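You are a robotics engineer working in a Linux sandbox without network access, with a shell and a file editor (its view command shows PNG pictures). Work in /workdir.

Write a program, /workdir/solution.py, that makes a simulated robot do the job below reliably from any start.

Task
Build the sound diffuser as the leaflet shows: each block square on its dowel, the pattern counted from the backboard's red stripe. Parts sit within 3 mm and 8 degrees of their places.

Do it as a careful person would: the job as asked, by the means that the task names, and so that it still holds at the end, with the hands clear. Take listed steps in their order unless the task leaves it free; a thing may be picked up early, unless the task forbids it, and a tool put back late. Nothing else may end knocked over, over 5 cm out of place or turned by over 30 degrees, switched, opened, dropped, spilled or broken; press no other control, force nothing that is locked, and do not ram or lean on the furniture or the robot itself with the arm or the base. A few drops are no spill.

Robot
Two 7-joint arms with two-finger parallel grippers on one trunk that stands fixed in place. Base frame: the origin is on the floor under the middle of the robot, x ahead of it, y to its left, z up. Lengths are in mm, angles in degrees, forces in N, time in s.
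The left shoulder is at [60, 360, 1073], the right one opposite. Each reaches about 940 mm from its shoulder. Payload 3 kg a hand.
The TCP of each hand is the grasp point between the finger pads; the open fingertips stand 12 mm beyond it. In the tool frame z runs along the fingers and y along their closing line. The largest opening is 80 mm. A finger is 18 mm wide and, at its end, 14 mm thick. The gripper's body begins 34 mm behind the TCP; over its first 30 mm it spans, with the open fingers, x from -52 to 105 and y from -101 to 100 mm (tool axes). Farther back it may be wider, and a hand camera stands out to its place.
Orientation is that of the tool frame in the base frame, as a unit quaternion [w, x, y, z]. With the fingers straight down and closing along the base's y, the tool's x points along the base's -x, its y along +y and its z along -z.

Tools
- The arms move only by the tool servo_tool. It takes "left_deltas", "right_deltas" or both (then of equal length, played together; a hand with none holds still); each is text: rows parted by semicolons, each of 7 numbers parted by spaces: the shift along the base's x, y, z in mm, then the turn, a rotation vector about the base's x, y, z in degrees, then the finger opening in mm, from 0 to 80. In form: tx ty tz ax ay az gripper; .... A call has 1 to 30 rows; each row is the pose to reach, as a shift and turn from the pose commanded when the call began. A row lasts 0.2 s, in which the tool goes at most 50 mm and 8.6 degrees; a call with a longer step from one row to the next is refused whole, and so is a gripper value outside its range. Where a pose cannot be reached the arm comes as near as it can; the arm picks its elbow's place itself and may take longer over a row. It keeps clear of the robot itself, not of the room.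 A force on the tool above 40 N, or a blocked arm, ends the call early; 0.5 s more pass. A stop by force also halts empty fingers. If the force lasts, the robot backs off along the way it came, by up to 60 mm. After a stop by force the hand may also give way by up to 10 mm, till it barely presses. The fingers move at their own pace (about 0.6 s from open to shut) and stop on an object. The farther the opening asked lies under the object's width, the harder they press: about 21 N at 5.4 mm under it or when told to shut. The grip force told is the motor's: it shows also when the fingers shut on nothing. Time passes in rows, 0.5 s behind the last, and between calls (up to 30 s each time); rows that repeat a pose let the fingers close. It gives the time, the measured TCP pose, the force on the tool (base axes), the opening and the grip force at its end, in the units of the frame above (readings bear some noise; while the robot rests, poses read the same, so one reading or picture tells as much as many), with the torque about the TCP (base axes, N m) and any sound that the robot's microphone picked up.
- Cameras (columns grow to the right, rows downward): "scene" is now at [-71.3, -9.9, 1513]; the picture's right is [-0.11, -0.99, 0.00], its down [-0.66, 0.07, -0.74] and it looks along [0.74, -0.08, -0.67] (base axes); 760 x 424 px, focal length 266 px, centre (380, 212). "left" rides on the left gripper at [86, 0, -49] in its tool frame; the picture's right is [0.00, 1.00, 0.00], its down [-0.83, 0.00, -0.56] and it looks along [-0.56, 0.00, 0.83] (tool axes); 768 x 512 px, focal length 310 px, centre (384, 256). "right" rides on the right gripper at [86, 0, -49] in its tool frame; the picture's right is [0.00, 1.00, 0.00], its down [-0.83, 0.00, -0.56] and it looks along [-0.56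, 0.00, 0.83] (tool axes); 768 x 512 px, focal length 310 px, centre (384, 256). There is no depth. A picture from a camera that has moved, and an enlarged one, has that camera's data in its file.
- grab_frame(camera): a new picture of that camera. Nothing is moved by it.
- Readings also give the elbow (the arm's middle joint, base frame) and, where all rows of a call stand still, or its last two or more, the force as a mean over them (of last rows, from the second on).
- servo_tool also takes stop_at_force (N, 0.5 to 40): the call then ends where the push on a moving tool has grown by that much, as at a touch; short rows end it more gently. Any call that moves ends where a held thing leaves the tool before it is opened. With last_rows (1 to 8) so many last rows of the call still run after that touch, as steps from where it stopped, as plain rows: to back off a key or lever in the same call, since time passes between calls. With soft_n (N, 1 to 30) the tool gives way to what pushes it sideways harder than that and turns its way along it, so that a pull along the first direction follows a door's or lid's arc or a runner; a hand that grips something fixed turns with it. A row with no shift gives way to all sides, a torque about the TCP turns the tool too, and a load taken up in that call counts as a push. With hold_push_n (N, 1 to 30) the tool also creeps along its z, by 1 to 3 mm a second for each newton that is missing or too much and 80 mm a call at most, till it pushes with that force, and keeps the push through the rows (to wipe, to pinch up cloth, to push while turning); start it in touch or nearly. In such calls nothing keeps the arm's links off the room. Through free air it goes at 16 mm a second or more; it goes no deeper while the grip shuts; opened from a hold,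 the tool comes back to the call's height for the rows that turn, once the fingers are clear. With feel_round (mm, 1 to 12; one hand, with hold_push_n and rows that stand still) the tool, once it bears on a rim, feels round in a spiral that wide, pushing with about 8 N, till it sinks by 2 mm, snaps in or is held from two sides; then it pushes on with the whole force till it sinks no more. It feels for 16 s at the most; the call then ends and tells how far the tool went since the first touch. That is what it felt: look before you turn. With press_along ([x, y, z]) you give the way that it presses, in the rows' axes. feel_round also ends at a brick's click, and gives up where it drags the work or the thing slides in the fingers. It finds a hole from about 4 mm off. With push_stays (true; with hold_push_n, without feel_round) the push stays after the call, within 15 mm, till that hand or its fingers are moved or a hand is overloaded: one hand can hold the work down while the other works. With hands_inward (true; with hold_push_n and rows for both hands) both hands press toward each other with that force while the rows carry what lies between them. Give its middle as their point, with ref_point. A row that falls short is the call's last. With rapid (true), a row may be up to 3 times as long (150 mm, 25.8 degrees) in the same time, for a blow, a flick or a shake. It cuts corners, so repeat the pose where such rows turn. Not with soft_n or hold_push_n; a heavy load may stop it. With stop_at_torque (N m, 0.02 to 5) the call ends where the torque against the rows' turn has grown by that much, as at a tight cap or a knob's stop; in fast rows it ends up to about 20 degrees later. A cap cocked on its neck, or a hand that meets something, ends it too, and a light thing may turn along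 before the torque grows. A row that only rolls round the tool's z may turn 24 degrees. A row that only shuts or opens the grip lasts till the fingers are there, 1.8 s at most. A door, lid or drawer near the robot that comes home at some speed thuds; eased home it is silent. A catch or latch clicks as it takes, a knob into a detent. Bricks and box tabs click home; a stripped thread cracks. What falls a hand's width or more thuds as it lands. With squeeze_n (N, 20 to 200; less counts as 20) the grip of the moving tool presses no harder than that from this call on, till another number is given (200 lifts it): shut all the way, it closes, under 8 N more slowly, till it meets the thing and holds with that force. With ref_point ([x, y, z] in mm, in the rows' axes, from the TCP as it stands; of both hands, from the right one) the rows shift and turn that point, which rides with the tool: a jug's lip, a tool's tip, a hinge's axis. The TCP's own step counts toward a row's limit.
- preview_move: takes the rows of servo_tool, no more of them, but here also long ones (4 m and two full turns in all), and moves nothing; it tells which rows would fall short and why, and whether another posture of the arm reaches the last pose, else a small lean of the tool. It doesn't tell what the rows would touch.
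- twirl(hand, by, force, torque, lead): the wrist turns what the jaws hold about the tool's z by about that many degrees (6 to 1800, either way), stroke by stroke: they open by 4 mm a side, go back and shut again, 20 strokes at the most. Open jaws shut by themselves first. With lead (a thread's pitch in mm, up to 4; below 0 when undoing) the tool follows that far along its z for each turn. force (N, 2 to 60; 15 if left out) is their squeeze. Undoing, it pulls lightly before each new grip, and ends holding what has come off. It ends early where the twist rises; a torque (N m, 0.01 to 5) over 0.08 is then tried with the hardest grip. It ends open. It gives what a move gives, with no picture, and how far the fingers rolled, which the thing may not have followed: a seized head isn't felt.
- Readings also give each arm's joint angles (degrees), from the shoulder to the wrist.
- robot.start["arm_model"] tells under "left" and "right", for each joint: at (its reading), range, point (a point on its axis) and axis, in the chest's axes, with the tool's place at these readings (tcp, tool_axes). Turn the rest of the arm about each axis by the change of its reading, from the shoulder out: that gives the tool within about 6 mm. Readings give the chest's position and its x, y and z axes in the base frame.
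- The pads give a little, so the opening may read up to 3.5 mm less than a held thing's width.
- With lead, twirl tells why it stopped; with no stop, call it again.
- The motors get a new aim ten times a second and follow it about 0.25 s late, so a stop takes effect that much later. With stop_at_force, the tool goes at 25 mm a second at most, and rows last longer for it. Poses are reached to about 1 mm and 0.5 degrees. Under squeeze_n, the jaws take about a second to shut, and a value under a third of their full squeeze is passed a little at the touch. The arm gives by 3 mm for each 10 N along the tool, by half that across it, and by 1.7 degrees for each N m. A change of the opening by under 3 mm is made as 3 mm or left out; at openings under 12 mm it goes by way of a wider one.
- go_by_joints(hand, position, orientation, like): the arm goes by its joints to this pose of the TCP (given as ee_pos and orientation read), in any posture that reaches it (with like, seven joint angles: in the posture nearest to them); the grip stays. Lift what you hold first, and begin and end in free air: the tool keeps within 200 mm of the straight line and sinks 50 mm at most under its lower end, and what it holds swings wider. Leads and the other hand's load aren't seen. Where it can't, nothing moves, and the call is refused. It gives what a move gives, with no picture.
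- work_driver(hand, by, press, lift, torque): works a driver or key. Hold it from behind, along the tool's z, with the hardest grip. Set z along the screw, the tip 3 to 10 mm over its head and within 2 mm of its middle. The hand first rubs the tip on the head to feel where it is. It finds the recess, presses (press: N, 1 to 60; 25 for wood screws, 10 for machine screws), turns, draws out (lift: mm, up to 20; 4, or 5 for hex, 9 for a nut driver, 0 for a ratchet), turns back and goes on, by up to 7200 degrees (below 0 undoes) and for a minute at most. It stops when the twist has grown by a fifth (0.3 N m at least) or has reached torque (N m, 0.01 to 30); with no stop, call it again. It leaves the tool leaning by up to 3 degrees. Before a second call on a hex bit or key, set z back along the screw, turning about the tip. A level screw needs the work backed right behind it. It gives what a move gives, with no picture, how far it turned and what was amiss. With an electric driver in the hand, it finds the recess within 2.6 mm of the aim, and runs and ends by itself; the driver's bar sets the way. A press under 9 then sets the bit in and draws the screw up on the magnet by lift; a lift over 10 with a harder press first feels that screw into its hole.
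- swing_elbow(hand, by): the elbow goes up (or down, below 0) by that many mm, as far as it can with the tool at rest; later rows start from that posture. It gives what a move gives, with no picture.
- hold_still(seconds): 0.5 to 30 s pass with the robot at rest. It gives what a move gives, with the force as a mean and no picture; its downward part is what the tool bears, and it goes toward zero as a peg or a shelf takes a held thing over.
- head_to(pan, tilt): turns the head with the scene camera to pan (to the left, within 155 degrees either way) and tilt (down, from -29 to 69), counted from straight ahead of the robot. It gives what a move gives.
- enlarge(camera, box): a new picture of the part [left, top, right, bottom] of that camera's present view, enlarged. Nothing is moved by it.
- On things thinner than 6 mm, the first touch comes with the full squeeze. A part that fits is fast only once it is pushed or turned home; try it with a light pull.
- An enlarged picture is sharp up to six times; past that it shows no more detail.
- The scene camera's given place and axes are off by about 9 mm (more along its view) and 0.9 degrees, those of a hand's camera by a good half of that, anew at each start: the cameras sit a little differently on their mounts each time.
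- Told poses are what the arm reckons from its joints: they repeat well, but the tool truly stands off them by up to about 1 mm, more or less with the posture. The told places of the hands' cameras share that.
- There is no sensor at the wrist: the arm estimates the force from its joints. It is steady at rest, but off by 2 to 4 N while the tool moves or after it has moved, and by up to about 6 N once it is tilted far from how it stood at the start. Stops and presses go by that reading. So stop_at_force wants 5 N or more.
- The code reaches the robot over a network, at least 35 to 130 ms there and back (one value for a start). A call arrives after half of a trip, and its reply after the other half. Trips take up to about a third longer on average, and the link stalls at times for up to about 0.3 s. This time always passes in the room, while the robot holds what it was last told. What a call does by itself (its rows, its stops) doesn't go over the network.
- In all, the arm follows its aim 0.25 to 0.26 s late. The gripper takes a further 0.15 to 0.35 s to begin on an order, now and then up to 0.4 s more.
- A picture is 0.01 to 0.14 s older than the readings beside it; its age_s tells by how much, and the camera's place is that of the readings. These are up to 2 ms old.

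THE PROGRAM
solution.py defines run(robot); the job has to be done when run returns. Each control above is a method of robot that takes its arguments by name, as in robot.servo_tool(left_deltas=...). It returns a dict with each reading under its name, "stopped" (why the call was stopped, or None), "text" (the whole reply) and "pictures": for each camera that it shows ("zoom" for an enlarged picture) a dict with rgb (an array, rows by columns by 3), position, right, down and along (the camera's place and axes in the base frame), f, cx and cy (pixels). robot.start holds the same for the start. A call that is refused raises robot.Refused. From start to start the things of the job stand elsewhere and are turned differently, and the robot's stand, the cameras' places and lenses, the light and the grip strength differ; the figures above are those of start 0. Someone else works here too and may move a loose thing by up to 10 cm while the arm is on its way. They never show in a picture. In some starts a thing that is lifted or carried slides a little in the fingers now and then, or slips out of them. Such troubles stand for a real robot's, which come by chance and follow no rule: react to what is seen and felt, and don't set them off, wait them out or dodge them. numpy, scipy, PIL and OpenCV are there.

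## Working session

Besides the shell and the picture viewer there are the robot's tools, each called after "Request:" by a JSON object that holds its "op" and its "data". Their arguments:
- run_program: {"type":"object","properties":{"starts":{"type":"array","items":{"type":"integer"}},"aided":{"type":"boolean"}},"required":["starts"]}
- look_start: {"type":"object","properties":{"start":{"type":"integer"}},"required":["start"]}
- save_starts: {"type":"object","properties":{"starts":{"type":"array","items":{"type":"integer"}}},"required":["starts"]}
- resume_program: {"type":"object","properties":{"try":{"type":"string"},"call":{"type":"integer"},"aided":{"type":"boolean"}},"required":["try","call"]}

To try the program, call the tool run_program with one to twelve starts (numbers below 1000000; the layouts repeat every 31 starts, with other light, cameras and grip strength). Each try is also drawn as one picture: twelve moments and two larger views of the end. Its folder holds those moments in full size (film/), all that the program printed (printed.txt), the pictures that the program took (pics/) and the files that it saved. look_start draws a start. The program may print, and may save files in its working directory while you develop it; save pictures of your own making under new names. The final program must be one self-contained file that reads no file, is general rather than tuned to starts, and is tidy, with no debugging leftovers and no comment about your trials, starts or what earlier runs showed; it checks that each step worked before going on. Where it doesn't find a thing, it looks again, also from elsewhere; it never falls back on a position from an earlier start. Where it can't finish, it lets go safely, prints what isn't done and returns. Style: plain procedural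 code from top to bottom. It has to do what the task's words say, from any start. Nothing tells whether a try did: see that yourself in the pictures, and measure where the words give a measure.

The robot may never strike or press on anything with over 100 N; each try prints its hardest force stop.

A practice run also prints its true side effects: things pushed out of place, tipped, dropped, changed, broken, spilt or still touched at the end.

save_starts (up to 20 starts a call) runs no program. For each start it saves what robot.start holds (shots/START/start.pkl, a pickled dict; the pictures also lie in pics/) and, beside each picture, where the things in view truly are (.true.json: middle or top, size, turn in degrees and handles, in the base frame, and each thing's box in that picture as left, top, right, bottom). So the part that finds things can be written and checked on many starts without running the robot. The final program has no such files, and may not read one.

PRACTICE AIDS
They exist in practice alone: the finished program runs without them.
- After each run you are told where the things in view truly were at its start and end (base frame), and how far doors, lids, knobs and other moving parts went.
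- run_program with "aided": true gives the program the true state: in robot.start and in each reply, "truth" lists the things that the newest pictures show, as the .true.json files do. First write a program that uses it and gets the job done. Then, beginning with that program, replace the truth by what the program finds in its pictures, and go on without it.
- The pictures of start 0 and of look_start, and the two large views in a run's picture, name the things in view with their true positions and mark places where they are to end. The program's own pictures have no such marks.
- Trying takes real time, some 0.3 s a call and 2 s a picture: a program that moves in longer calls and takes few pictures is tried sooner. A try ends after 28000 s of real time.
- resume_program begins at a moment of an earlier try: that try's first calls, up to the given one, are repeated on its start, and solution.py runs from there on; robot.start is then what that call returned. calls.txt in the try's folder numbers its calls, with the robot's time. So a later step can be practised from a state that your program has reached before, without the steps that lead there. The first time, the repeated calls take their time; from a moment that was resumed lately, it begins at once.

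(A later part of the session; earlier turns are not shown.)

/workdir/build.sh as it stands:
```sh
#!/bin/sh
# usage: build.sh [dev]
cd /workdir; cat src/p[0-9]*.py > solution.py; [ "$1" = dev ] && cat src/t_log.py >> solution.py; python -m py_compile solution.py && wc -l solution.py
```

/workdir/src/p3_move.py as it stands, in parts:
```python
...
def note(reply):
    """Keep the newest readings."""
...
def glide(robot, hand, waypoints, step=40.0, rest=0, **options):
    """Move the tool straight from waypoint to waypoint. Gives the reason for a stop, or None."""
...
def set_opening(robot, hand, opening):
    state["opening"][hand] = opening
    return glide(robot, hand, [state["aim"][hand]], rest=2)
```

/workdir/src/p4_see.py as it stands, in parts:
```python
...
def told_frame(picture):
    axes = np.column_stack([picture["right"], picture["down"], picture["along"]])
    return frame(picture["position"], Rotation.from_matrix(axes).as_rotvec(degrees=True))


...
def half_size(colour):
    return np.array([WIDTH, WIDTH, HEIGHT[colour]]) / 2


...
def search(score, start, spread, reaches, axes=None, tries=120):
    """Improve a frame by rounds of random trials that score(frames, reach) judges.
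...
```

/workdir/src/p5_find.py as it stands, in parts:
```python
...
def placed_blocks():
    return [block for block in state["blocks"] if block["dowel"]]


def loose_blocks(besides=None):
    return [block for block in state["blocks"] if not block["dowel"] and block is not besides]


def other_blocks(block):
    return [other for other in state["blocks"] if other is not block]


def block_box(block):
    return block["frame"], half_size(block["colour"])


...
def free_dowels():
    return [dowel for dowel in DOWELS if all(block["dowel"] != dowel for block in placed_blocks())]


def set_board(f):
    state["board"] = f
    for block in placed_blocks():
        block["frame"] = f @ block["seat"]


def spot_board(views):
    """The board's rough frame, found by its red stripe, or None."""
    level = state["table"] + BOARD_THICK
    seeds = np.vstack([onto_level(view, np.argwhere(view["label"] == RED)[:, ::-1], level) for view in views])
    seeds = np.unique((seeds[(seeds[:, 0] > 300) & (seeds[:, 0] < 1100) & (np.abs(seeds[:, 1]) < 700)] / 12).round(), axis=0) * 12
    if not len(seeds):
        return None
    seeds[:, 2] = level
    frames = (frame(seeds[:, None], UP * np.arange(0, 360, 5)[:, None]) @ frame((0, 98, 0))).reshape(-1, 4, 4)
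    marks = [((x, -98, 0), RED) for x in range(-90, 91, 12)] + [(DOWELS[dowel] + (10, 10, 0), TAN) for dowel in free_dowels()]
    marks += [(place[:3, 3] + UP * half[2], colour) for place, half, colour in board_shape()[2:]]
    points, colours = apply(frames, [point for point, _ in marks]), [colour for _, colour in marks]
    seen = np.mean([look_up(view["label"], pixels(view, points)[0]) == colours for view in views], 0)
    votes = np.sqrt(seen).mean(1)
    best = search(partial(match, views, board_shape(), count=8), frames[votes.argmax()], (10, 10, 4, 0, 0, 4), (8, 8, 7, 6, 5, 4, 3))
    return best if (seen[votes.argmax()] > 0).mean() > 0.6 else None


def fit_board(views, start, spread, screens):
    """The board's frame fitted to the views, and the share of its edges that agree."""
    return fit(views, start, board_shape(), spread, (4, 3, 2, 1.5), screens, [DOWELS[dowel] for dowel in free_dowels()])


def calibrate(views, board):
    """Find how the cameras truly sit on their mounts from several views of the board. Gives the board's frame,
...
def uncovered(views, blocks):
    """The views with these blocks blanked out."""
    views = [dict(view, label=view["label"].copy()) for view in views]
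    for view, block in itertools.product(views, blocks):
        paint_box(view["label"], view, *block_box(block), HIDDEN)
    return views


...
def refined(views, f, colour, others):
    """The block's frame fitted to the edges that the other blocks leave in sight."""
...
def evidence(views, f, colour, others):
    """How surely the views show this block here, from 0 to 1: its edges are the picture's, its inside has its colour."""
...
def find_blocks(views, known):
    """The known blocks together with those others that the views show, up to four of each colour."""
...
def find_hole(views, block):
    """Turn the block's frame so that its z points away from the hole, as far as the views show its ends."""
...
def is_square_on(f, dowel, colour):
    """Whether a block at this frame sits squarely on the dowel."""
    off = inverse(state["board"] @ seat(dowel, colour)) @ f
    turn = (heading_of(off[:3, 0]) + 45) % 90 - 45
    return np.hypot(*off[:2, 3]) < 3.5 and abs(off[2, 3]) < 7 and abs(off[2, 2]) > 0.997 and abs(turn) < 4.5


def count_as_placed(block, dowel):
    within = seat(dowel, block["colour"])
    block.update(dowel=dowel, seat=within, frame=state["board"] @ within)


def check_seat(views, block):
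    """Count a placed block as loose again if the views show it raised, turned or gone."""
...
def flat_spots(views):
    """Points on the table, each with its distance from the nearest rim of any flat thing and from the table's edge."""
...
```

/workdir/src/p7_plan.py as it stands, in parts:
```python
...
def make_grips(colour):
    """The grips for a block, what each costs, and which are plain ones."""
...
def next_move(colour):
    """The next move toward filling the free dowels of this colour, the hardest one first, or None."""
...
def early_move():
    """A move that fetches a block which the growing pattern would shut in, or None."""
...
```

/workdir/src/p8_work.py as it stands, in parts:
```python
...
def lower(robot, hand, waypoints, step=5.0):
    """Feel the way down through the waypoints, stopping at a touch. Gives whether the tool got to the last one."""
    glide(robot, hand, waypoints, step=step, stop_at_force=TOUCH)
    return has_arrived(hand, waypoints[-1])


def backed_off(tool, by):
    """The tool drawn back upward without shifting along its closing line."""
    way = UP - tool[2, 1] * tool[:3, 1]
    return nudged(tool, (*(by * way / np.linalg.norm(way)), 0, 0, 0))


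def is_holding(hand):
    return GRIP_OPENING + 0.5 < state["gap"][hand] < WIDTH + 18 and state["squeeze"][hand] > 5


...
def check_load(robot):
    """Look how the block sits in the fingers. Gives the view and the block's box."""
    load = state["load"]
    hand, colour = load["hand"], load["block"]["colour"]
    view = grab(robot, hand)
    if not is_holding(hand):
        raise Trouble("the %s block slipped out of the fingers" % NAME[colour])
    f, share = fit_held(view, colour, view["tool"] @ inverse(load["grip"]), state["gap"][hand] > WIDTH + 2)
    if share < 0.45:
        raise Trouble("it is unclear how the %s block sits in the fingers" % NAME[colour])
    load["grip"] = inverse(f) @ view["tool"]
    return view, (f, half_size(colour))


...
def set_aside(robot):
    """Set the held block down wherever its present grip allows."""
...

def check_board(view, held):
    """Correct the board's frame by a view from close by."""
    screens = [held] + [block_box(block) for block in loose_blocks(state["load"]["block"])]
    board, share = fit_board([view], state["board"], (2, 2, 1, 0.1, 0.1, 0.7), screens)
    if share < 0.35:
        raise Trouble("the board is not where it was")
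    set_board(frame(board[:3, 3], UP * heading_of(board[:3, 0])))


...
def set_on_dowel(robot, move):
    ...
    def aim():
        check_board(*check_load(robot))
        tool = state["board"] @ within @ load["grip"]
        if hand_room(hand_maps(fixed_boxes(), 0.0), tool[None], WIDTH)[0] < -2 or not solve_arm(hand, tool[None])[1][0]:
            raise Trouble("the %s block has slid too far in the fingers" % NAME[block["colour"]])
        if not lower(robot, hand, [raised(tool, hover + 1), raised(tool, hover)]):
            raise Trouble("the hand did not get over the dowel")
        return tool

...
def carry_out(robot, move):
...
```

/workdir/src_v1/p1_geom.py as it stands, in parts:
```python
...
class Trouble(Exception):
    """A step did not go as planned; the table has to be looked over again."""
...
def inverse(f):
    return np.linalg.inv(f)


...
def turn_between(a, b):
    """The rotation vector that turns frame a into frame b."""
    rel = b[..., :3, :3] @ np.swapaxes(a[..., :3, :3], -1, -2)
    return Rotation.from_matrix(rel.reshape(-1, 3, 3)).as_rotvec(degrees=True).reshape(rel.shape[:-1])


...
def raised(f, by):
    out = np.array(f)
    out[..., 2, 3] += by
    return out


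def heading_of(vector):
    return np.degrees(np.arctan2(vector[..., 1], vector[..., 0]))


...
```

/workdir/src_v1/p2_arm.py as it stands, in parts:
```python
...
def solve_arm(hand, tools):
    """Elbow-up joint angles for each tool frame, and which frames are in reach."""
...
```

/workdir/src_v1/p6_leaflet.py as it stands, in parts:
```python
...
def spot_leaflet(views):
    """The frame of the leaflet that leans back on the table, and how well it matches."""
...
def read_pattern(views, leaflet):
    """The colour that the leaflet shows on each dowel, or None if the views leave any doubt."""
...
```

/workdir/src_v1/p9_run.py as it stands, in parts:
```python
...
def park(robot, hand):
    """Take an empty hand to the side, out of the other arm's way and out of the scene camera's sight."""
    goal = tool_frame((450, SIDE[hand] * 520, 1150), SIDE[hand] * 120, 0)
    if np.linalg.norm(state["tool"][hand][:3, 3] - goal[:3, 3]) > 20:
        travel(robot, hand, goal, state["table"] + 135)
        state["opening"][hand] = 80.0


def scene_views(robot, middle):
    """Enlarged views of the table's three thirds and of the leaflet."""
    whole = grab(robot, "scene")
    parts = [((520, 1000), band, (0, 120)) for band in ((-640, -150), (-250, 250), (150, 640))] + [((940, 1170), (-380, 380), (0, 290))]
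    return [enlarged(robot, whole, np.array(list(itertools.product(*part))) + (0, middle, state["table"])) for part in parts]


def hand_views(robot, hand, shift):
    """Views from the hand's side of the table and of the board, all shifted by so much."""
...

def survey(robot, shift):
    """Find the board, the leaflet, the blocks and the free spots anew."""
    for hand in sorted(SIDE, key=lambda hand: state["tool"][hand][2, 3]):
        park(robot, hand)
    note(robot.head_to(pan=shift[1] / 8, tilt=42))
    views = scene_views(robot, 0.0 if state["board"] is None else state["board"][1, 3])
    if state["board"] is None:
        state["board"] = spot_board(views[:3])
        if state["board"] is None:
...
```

```bash
cd /workdir; python - <<'E'
def sub(path, old, new, count=1):
    s=open(path).read(); assert old in s, (path, old); open(path,'w').write(s.replace(old,new,count))
sub('src/p8_work.py','''    """Look how the block sits in the fingers. Gives the view and the block's box."""''','''    """Look how the block sits in the fingers and correct the grip. Gives the view, or None if it leaves that unclear."""''')
sub('src/p8_work.py','''        raise Trouble("it is unclear how the %s block sits in the fingers" % NAME[colour])
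    load["grip"] = inverse(f) @ view["tool"]
    return view, (f, half_size(colour))''','''        return None
    load["grip"] = inverse(f) @ view["tool"]
    return view''')
sub('src/p8_work.py','''def check_board(view, held):
    """Correct the board's frame by a view from close by."""
    screens = [held] + [block_box(block) for block in loose_blocks(state["load"]["block"])]
''','''def check_board(view):
    """Correct the board's frame by a view from the hand that holds a block over it."""
    load = state["load"]
    held = view["tool"] @ inverse(load["grip"]), half_size(load["block"]["colour"])
    screens = [held] + [block_box(block) for block in loose_blocks(load["block"])]
''')
sub('src/p8_work.py','''        check_board(*check_load(robot))
''','''        view = check_load(robot)
        if view is None:
            raise Trouble("it is unclear how the %s block sits in the fingers" % NAME[block["colour"]])
        check_board(view)
''')
s=open('src/p9_run.py').read()
a=s.index('def survey(')
s=s[:a]+'''def locate_board(views):
    """Follow the board from where it was, or look for it anew."""
    board, share = fit_board(views, state["board"], (3, 3, 0.5, 0.01, 0.01, 1), [])
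    if share < 0.5:
        rough = spot_board(views)
        if rough is not None:
            board, share = max((board, share), fit_board(views, rough, (5, 5, 3, 0.01, 0.01, 2), []), key=lambda pair: pair[1])
    if share < 0.3:
        raise Trouble("the board is not in sight")
    set_board(board)


def locate_blocks(views):
    """Keep the blocks that are still where they were, and look for the others."""
    for block in placed_blocks():
        check_seat(views, block)
    for block in loose_blocks():
        block["frame"] = refined(views, block["frame"], block["colour"], other_blocks(block))
    known = [block for block in loose_blocks() if evidence(views, block["frame"], block["colour"], other_blocks(block)) > 0.6]
    state["blocks"] = find_blocks(views, placed_blocks() + known)
    for block in loose_blocks():
        find_hole(views, block)
        for dowel in free_dowels():
            if state["pattern"][dowel] == block["colour"] and is_square_on(block["frame"], dowel, block["colour"]):
                count_as_placed(block, dowel)


def survey(robot, shift):
    """Find the board, the leaflet, the blocks and the free spots anew."""
    park_both(robot)
    note(robot.head_to(pan=shift[1] / 8, tilt=42))
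    views = scene_views(robot, 0.0 if state["board"] is None else state["board"][1, 3])
    if not state["calibrated"]:
        state["board"] = spot_board(views[:3])
        if state["board"] is None:
            raise Trouble("the board is not in sight")
        state["leaflet"] = spot_leaflet(views[3:])[0]
    for hand in SIDE:
        views += hand_views(robot, hand, shift)
    if not state["calibrated"]:
        board = calibrate([views[1]] + views[4:], state["board"])
        if board is None:
            raise Trouble("the views of the board do not agree")
        state.update(calibrated=True, board=board, table=board[2, 3] - BOARD_THICK)
    table_views, leaflet_views = views[:3] + views[4:], views[3:]
    locate_board(table_views)
    locate_blocks(table_views)
    state["spots"] = flat_spots(table_views)
    leaflet_views = uncovered(leaflet_views, state["blocks"])
    leaflet, agreement = spot_leaflet(leaflet_views)
    if agreement > 0.5:
        state["leaflet"] = leaflet
        state["pattern"] = state["pattern"] or read_pattern(leaflet_views, leaflet)
    if not state["pattern"]:
        raise Trouble("the leaflet cannot be read")


# ---------------------------------------------------------------- the job

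def begin(start):
    state.clear()
    state.update(tool={}, joints={}, gap={}, squeeze={}, opening=dict.fromkeys(SIDE, 80.0),
                 arms={hand: {key: np.array(value, float) for key, value in start["arm_model"][hand].items()} for hand in SIDE},
                 chest=np.array(start["chest position"], float), grips={colour: make_grips(colour) for colour in STEPS},
                 cast={}, mount={camera: np.eye(4) for camera in ("scene", *SIDE)}, calibrated=False,
                 table=740.0, board=None, leaflet=None, pattern=None, blocks=[], load=None)
    note(start)
    state["aim"] = dict(state["tool"])
    state["tool_from_camera"] = {hand: inverse(told_frame(start["pictures"][hand])) @ state["tool"][hand] for hand in SIDE}


def build(robot):
    """Work through the leaflet's steps in their order."""
    for colour in STEPS:
        for _ in range(24):
            if all(state["pattern"][dowel] != colour for dowel in free_dowels()):
                break
            move = early_move() or next_move(colour)
            if move is None:
                raise Trouble("no %s block can be brought to its dowel" % NAME[colour])
            carry_out(robot, move)
        else:
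            raise Trouble("the %s blocks take too many moves" % NAME[colour])


def free_hands(robot):
    """After trouble: set down what is still held, and lift the hands clear."""
    load = state["load"]
    if load and is_holding(load["hand"]):
        hand = load["hand"]
        try:
            glide(robot, hand, [raised(state["aim"][hand], 20)], step=10.0)
            set_aside(robot)
        except Trouble as trouble:
            print("Trouble:", trouble)
            if is_holding(hand):
                lower(robot, hand, [raised(state["aim"][hand], state["table"] - state["aim"][hand][2, 3])])
    state["load"] = None
    for hand in SIDE:
        if state["squeeze"][hand] > 5:
            set_opening(robot, hand, min(state["gap"][hand] + 7, 80))
        if state["aim"][hand][2, 3] < state["table"] + 160:
            glide(robot, hand, [backed_off(state["aim"][hand], 30)], step=10.0)


def run(robot):
    begin(robot.start)
    shifts = itertools.cycle(((0, 0), (-50, 60), (30, -50), (-90, 130)))
    fruitless = most = 0
    while fruitless < 7:
        try:
            survey(robot, next(shifts))
            if not free_dowels():
                print("The diffuser is built.")
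                return
            if len(state["blocks"]) < len(DOWELS) and fruitless < 2:
                raise Trouble("only %d blocks are in sight" % len(state["blocks"]))
            build(robot)
        except (Trouble, robot.Refused) as trouble:
            print("Trouble:", trouble)
            free_hands(robot)
        fruitless = 0 if len(placed_blocks()) > most else fruitless + 1
        most = max(most, len(placed_blocks()))
    print("Not done: these dowels (row from the stripe, column) have no block:", free_dowels())
'''
s=s.replace('''def scene_views(''','''def park_both(robot):
    for hand in sorted(SIDE, key=lambda hand: state["tool"][hand][2, 3]):
        park(robot, hand)


def scene_views(''')
s=s.replace('''            if state["pattern"][dowel] == block["colour"] and is_square_on''','''            if state["pattern"] and state["pattern"][dowel] == block["colour"] and is_square_on''')
open('src/p9_run.py','w').write(s)
E
cat > src/t_log.py <<'E'


# ======== development tail (not part of the final program)
import pickle, time, copy, traceback
np.set_printoptions(precision=1, suppress=True, linewidth=200)
DEV = {"log": open("log.txt", "w", buffering=1), "n": 0, "truth": None, "snaps": {}, "clock": 0.0, "calls": 0, "say": [], "seat": None}
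class Abort(BaseException): pass
def L(*a): print("%4d %6.1f" % (DEV["calls"], DEV["clock"]), *a, file=DEV["log"])
_print = print
def print(*a, **k):
    if "file" in k: return _print(*a, **k)
    L("PRINT", *a); DEV["say"].append("%d:%s" % (DEV["calls"], " ".join(map(str, a)).replace("Trouble: ", "")[:70]))
    if len(DEV["say"]) > 6: raise Abort()
def snap(): return copy.deepcopy({k: v for k, v in state.items() if k not in ("grips", "spots")})
class Spy:
    def __init__(s, r): s.r = r; s.start = r.start; s.Refused = r.Refused
    def __getattr__(s, name):
        def call(**k):
            rep = getattr(s.r, name)(**k); DEV["calls"] += 1; DEV["clock"] = rep.get("clock", DEV["clock"])
            if name in ("grab_frame", "enlarge"):
                DEV["n"] += 1; T = rep.get("truth"); DEV["truth"] = T["things"] if isinstance(T, dict) else T
                pic = list(rep["pictures"].values())[0]
                DEV["snaps"][DEV["n"]] = dict(state=snap(), truth=DEV["truth"], cam=k["camera"], call=DEV["calls"], pic={a: b for a, b in pic.items() if a != "rgb"})
            if "feel_round" in k: L("  feel", rep["left_ee_pos" if "left_deltas" in k else "right_ee_pos"] - DEV["seat"][:3, 3], (rep.get("stopped") or "none")[:200])
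            elif rep.get("stopped"): L("   stop:", rep["stopped"][:100])
            if "sound" in rep.get("text", "").lower() or "thud" in rep.get("text", ""): L("   text:", [l for l in rep["text"].split("\n") if "sound" in l.lower() or "thud" in l])
            return rep
        return call
def near_truth(f, name):
    T = [t for t in DEV["truth"] or [] if t["name"].startswith(name)]
    if not T: return ""
    t = min(T, key=lambda t: np.linalg.norm(f[:3, 3] - t["centre"]))
    return "err %s dyaw %.1f tilt %s" % (f[:3, 3] - t["centre"], (heading_of(f[:3, 0]) - t["yaw"] + 45) % 90 - 45, t["tilt"])
def wrap(name, after, before=None):
    fn = globals()[name]
    def w(*a, **k):
        if before: before(*a, **k)
        t = time.time(); out = fn(*a, **k); after(out, time.time() - t, *a, **k); return out
    globals()[name] = w
def lean_of(f): return int(np.degrees(np.arccos(min(1, -f[2, 2]))))
def _move(m, t, *a):
    if m: L("MOVE", NAME[m["block"]["colour"]], m["hand"], m["block"]["frame"][:3, 3].round(), "->", m["dowel"] or m["goal"][:3, 3].round(), "lean", lean_of(m["take"]), lean_of(m["put"]), "skew", m["skew"], "cost %.0f  %.0fs" % (m["cost"], t), "grip", m["grip"][:3, 3], "z %.1f %.1f" % (m["block"]["frame"][2, 2], m["goal"][2, 2]), "sure %.1f" % m["block"]["sure"])
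wrap("next_move", _move); wrap("early_move", _move)
def _ev(out, t, views, f, colour, others):
    if len(views) == 1 and not DEV.get("quiet"): L("  pic", DEV["n"], "evidence %.2f" % out, near_truth(f, NAME[colour]))
wrap("evidence", _ev)
wrap("fit_held", lambda out, t, view, colour, start, askew: L("  pic", DEV["n"], "held %.2f" % out[1], "shift", (out[0][:3, 3] - start[:3, 3]) @ view["tool"][:3, :3], "turn", turn_between(start, out[0]) @ view["tool"][:3, :3], near_truth(out[0], NAME[colour])))
wrap("fit_board", lambda out, t, views, start, *a: L("  pic", DEV["n"], "board %.2f" % out[1], "shift", out[0][:3, 3] - start[:3, 3], "turn %.2f" % turn_between(start, out[0])[2]))
def _lower(out, t, robot, hand, way, **k):
    if not out: L("  lower", state["tool"][hand][:3, 3] - way[-1][:3, 3], turn_between(way[-1], state["tool"][hand]), "step", k.get("step"))
wrap("lower", _lower)
wrap("slide_home", lambda out, t, robot, hand, tool: L("  home", out, state["tool"][hand][:3, 3] - tool[:3, 3]), lambda robot, hand, tool: DEV.update(seat=tool))
def _travel(out, t, robot, hand, goal, *a):
    dq = state["joints"][hand] - solve_arm(hand, state["tool"][hand][None])[0][0]; d = state["tool"][hand][:3, 3] - goal[:3, 3]
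    if not a or np.abs(d[:2]).max() > 2: L("  travel", hand, d, "dq", dq.round().astype(int))
wrap("travel", _travel)
wrap("take", lambda out, t, robot, m: L("  gap", state["gap"][m["hand"]], state["squeeze"][m["hand"]]))
def _seat(out, t, views, block):
    DEV["quiet"] = False
    if len(views) == 1 or not block["dowel"]: L("  seated", bool(block["dowel"]), block["frame"][:3, 3], near_truth(block["frame"], NAME[block["colour"]]))
wrap("check_seat", _seat, lambda *a: DEV.update(quiet=True))
def _survey(out, t, *a):
    L("SURVEY %.0fs" % t, "pic", DEV["n"], len(state["blocks"]), "blocks, placed", len(placed_blocks()), "board", state["board"][:3, 3], "%.1f" % heading_of(state["board"][:3, 0]), "leaflet", state["leaflet"][:3, 3].round(), "".join(map(str, state["pattern"].values())))
    DEV["snaps"][-DEV["n"]] = dict(state=snap(), spots=state["spots"])
wrap("survey", _survey)
_run = run
def run(robot):
    t = time.time()
    try: _run(Spy(robot))
    except Abort: DEV["say"].append("ABORT")
    except Exception: L(traceback.format_exc()); DEV["say"].append(traceback.format_exc()[-400:])
    DEV["snaps"][0] = dict(state=snap()); pickle.dump(DEV["snaps"], open("snaps.pkl", "wb"))
    _print("%.0fs sim, %.0fs real, %d placed;" % (DEV["clock"], time.time() - t, len(placed_blocks())), " | ".join(DEV["say"])[-600:])
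E
cat > summ.py <<'E'
import sys,re,glob,os
# one line per move that had something to remark (all with -a)
every='-a' in sys.argv
for pat in [a for a in sys.argv[1:] if a!='-a']:
  for run in sorted(glob.glob(f'runs/{pat}*')):
    lines=[]; cur=['','']; n=feel=0
    for l in open(f'{run}/log.txt'):
        w=l.split()
        if len(w)<3: continue
        nums=lambda s:[float(x) for x in re.findall(r'-?\d+\.\d*',s)]
        if w[2]=='MOVE':
            lines.append(cur); n+=1
            m=re.search(r'MOVE (\w+) (\w)\w+ \[\s*(-?\d+)\.\s+(-?\d+)\..*?-> (.*?) lean (\d+) (\d+) skew (\S+).* z (\S+) (\S+)',l); cur=['%s %s %s (%s,%s)>%s %s/%s%s%s:'%(w[0],m[1][:3],m[2],m[3],m[4],re.sub(r'[ .]+',' ',m[5]),m[6],m[7],'' if m[8]=='0' else ' sk'+m[8],'' if m[9]==m[10]=='1.0' else ' z%s>%s'%(m[9],m[10])),'']
        elif w[2]=='lower':
            v=nums(l.split('lower')[1])
            if 'step None' in l or max(map(abs,v[:2]))>3: cur[1]+=' L%s(%.0f,%.0f,%.0f)'%(w[0],*v[:3])
        elif w[2]=='feel':
            v=nums(l.split('feel')[1]); feel+=1
            if v[2]>4 or every: cur[1]+=' F(%.1f,%.1f,%.0f)'%tuple(v[:3])
        elif w[2]=='home' and w[3]=='False': cur[1]+=' miss'
        elif w[2]=='PRINT' and 'built' not in l: cur[1]+=' !'+w[0]+' '+l.split('PRINT')[1].strip().replace('Trouble: ','')[:70]
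        elif w[2]=='SURVEY' and (w[6]!='16' or 0<int(w[9])<16 or every): cur[1]+=' [survey %s/%s]'%(w[6],w[9])
        elif w[2]=='seated' and w[3]=='False': cur[1]+=' UNSEATED'
        elif w[2]=='text:': cur[1]+=' SOUND'+w[0]
        elif w[2]=='pic' and w[4]=='held':
            v=nums(l.split('shift')[1].split('err')[0]); e=nums(l.split('err')[1].split('dyaw')[0]) if 'err' in l else [0]
            if max(map(abs,v[:3]))>3.5 or max(map(abs,v[3:6]))>3.5 or float(w[5])<0.65 or 4<max(map(abs,e))<40: cur[1]+=' h%s(%s %.0f,%.0f,%.0f° e%.0f)'%(w[3],w[5],v[0],v[2],v[4],max(map(abs,e)))
        elif w[2]=='pic' and w[4] in('evidence','board') and float(w[5])<0.45: cur[1]+=' %s%s(%s)'%(w[4][0],w[3],w[5])
    lines.append(cur)
    print('==',os.path.basename(run),n,'moves',feel,'feels')
    for a,b in lines:
        if b or every: print(' ',(a+b)[:330])
E
./build.sh dev; export OMP_NUM_THREADS=1 OPENBLAS_NUM_THREADS=1; cat t_plan.py | head -40
```

```text
1582 solution.py
from dev import *
import json
from multiprocessing import Pool
PAT=dict(zip(DOWELS,[2,4,1,3,3,1,4,2,1,3,2,4,4,2,3,1]))
def setup(s):
    st=pickle.load(open(f'shots/{s}/start.pkl','rb')); init(st)
    T={}
    for fn in glob.glob(f'shots/{s}/pics/*.true.json'):
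        J=json.load(open(fn)); J=J['things'] if isinstance(J,dict) else J
        for t in J: T[tuple(t['centre'])]=t
    T=list(T.values()); b=[t for t in T if 'board' in t['name']][0]
    state['board']=frame([*b['centre'][:2],758],UP*b['yaw']); state['table']=740.; state['pattern']=PAT
    state['leaflet']=frame([1000,b['centre'][1],742],UP*-90)@frame(turn=(60,0,0)); B=[]
    for t in T:
        if 'block' in t['name']:
            c=[k for k in STEPS if NAME[k]==t['name'].split()[0]][0]
            f=frame(t['centre'],UP*t['yaw'])
            if t['tilt']>45: f=frame(t['centre'],UP*t['yaw'])@frame(turn=(0,t['tilt']*(1 if s%2 else -1),0))
            B.append(dict(colour=c,frame=f,sure=3.,dowel=None))
    state['blocks']=B; state['grips']={c:make_grips(c) for c in STEPS}
    g=np.array([(x,b['centre'][1]+y,744.) for x in range(540,1000,16) for y in range(-560,560,16)]); y=g[:,1]-b['centre'][1]
    room=g[:,0]-535
    for cy in (-275,285):
        d=np.maximum(np.abs(y-cy)-80,np.abs(g[:,0]-730)-150); room=np.minimum(room,np.abs(d)-8)
    room=np.minimum(room,np.maximum(790-g[:,0],y+400)-8)
    state['spots']=g,room
def go(s):
    setup(s); t=time.time(); out=[]
    for c in STEPS:
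        n=0
        while any(b['colour']==c for b in loose_blocks()):
            m=early_move() or next_move(c); n+=1
            if m is None or n>20: out.append('FAIL %s %s'%(NAME[c],[b['frame'][:3,3].round().tolist() for b in loose_blocks() if b['colour']==c])); [state['blocks'].pop(i) for i in range(len(state['blocks']))[::-1] if state['blocks'][i]['colour']==c and not state['blocks'][i]['dowel']]; break
            tl=lambda f:int(np.degrees(np.arccos(min(1,-f[2,2]))))
            if not m['dowel']: out.append('[%s%s %s%d>%d%s%s]'%('S' if m['block']['colour']==c else 'A',m['block']['colour'],m['hand'][0],tl(m['take']),tl(m['put']),' skew%d'%m['skew'] if m['skew'] else '',' lie' if m['goal'][2,2]<.5 else ''))
            else: out.append('%d'%tl(m['put']))
            m['block']['frame']=m['goal']; m['block']['dowel']=m['dowel']
        out.append('|')
    return '%d (%d) %ds '%(s,len(state['blocks']),time.time()-t)+' '.join(out)
if __name__=='__main__':
```

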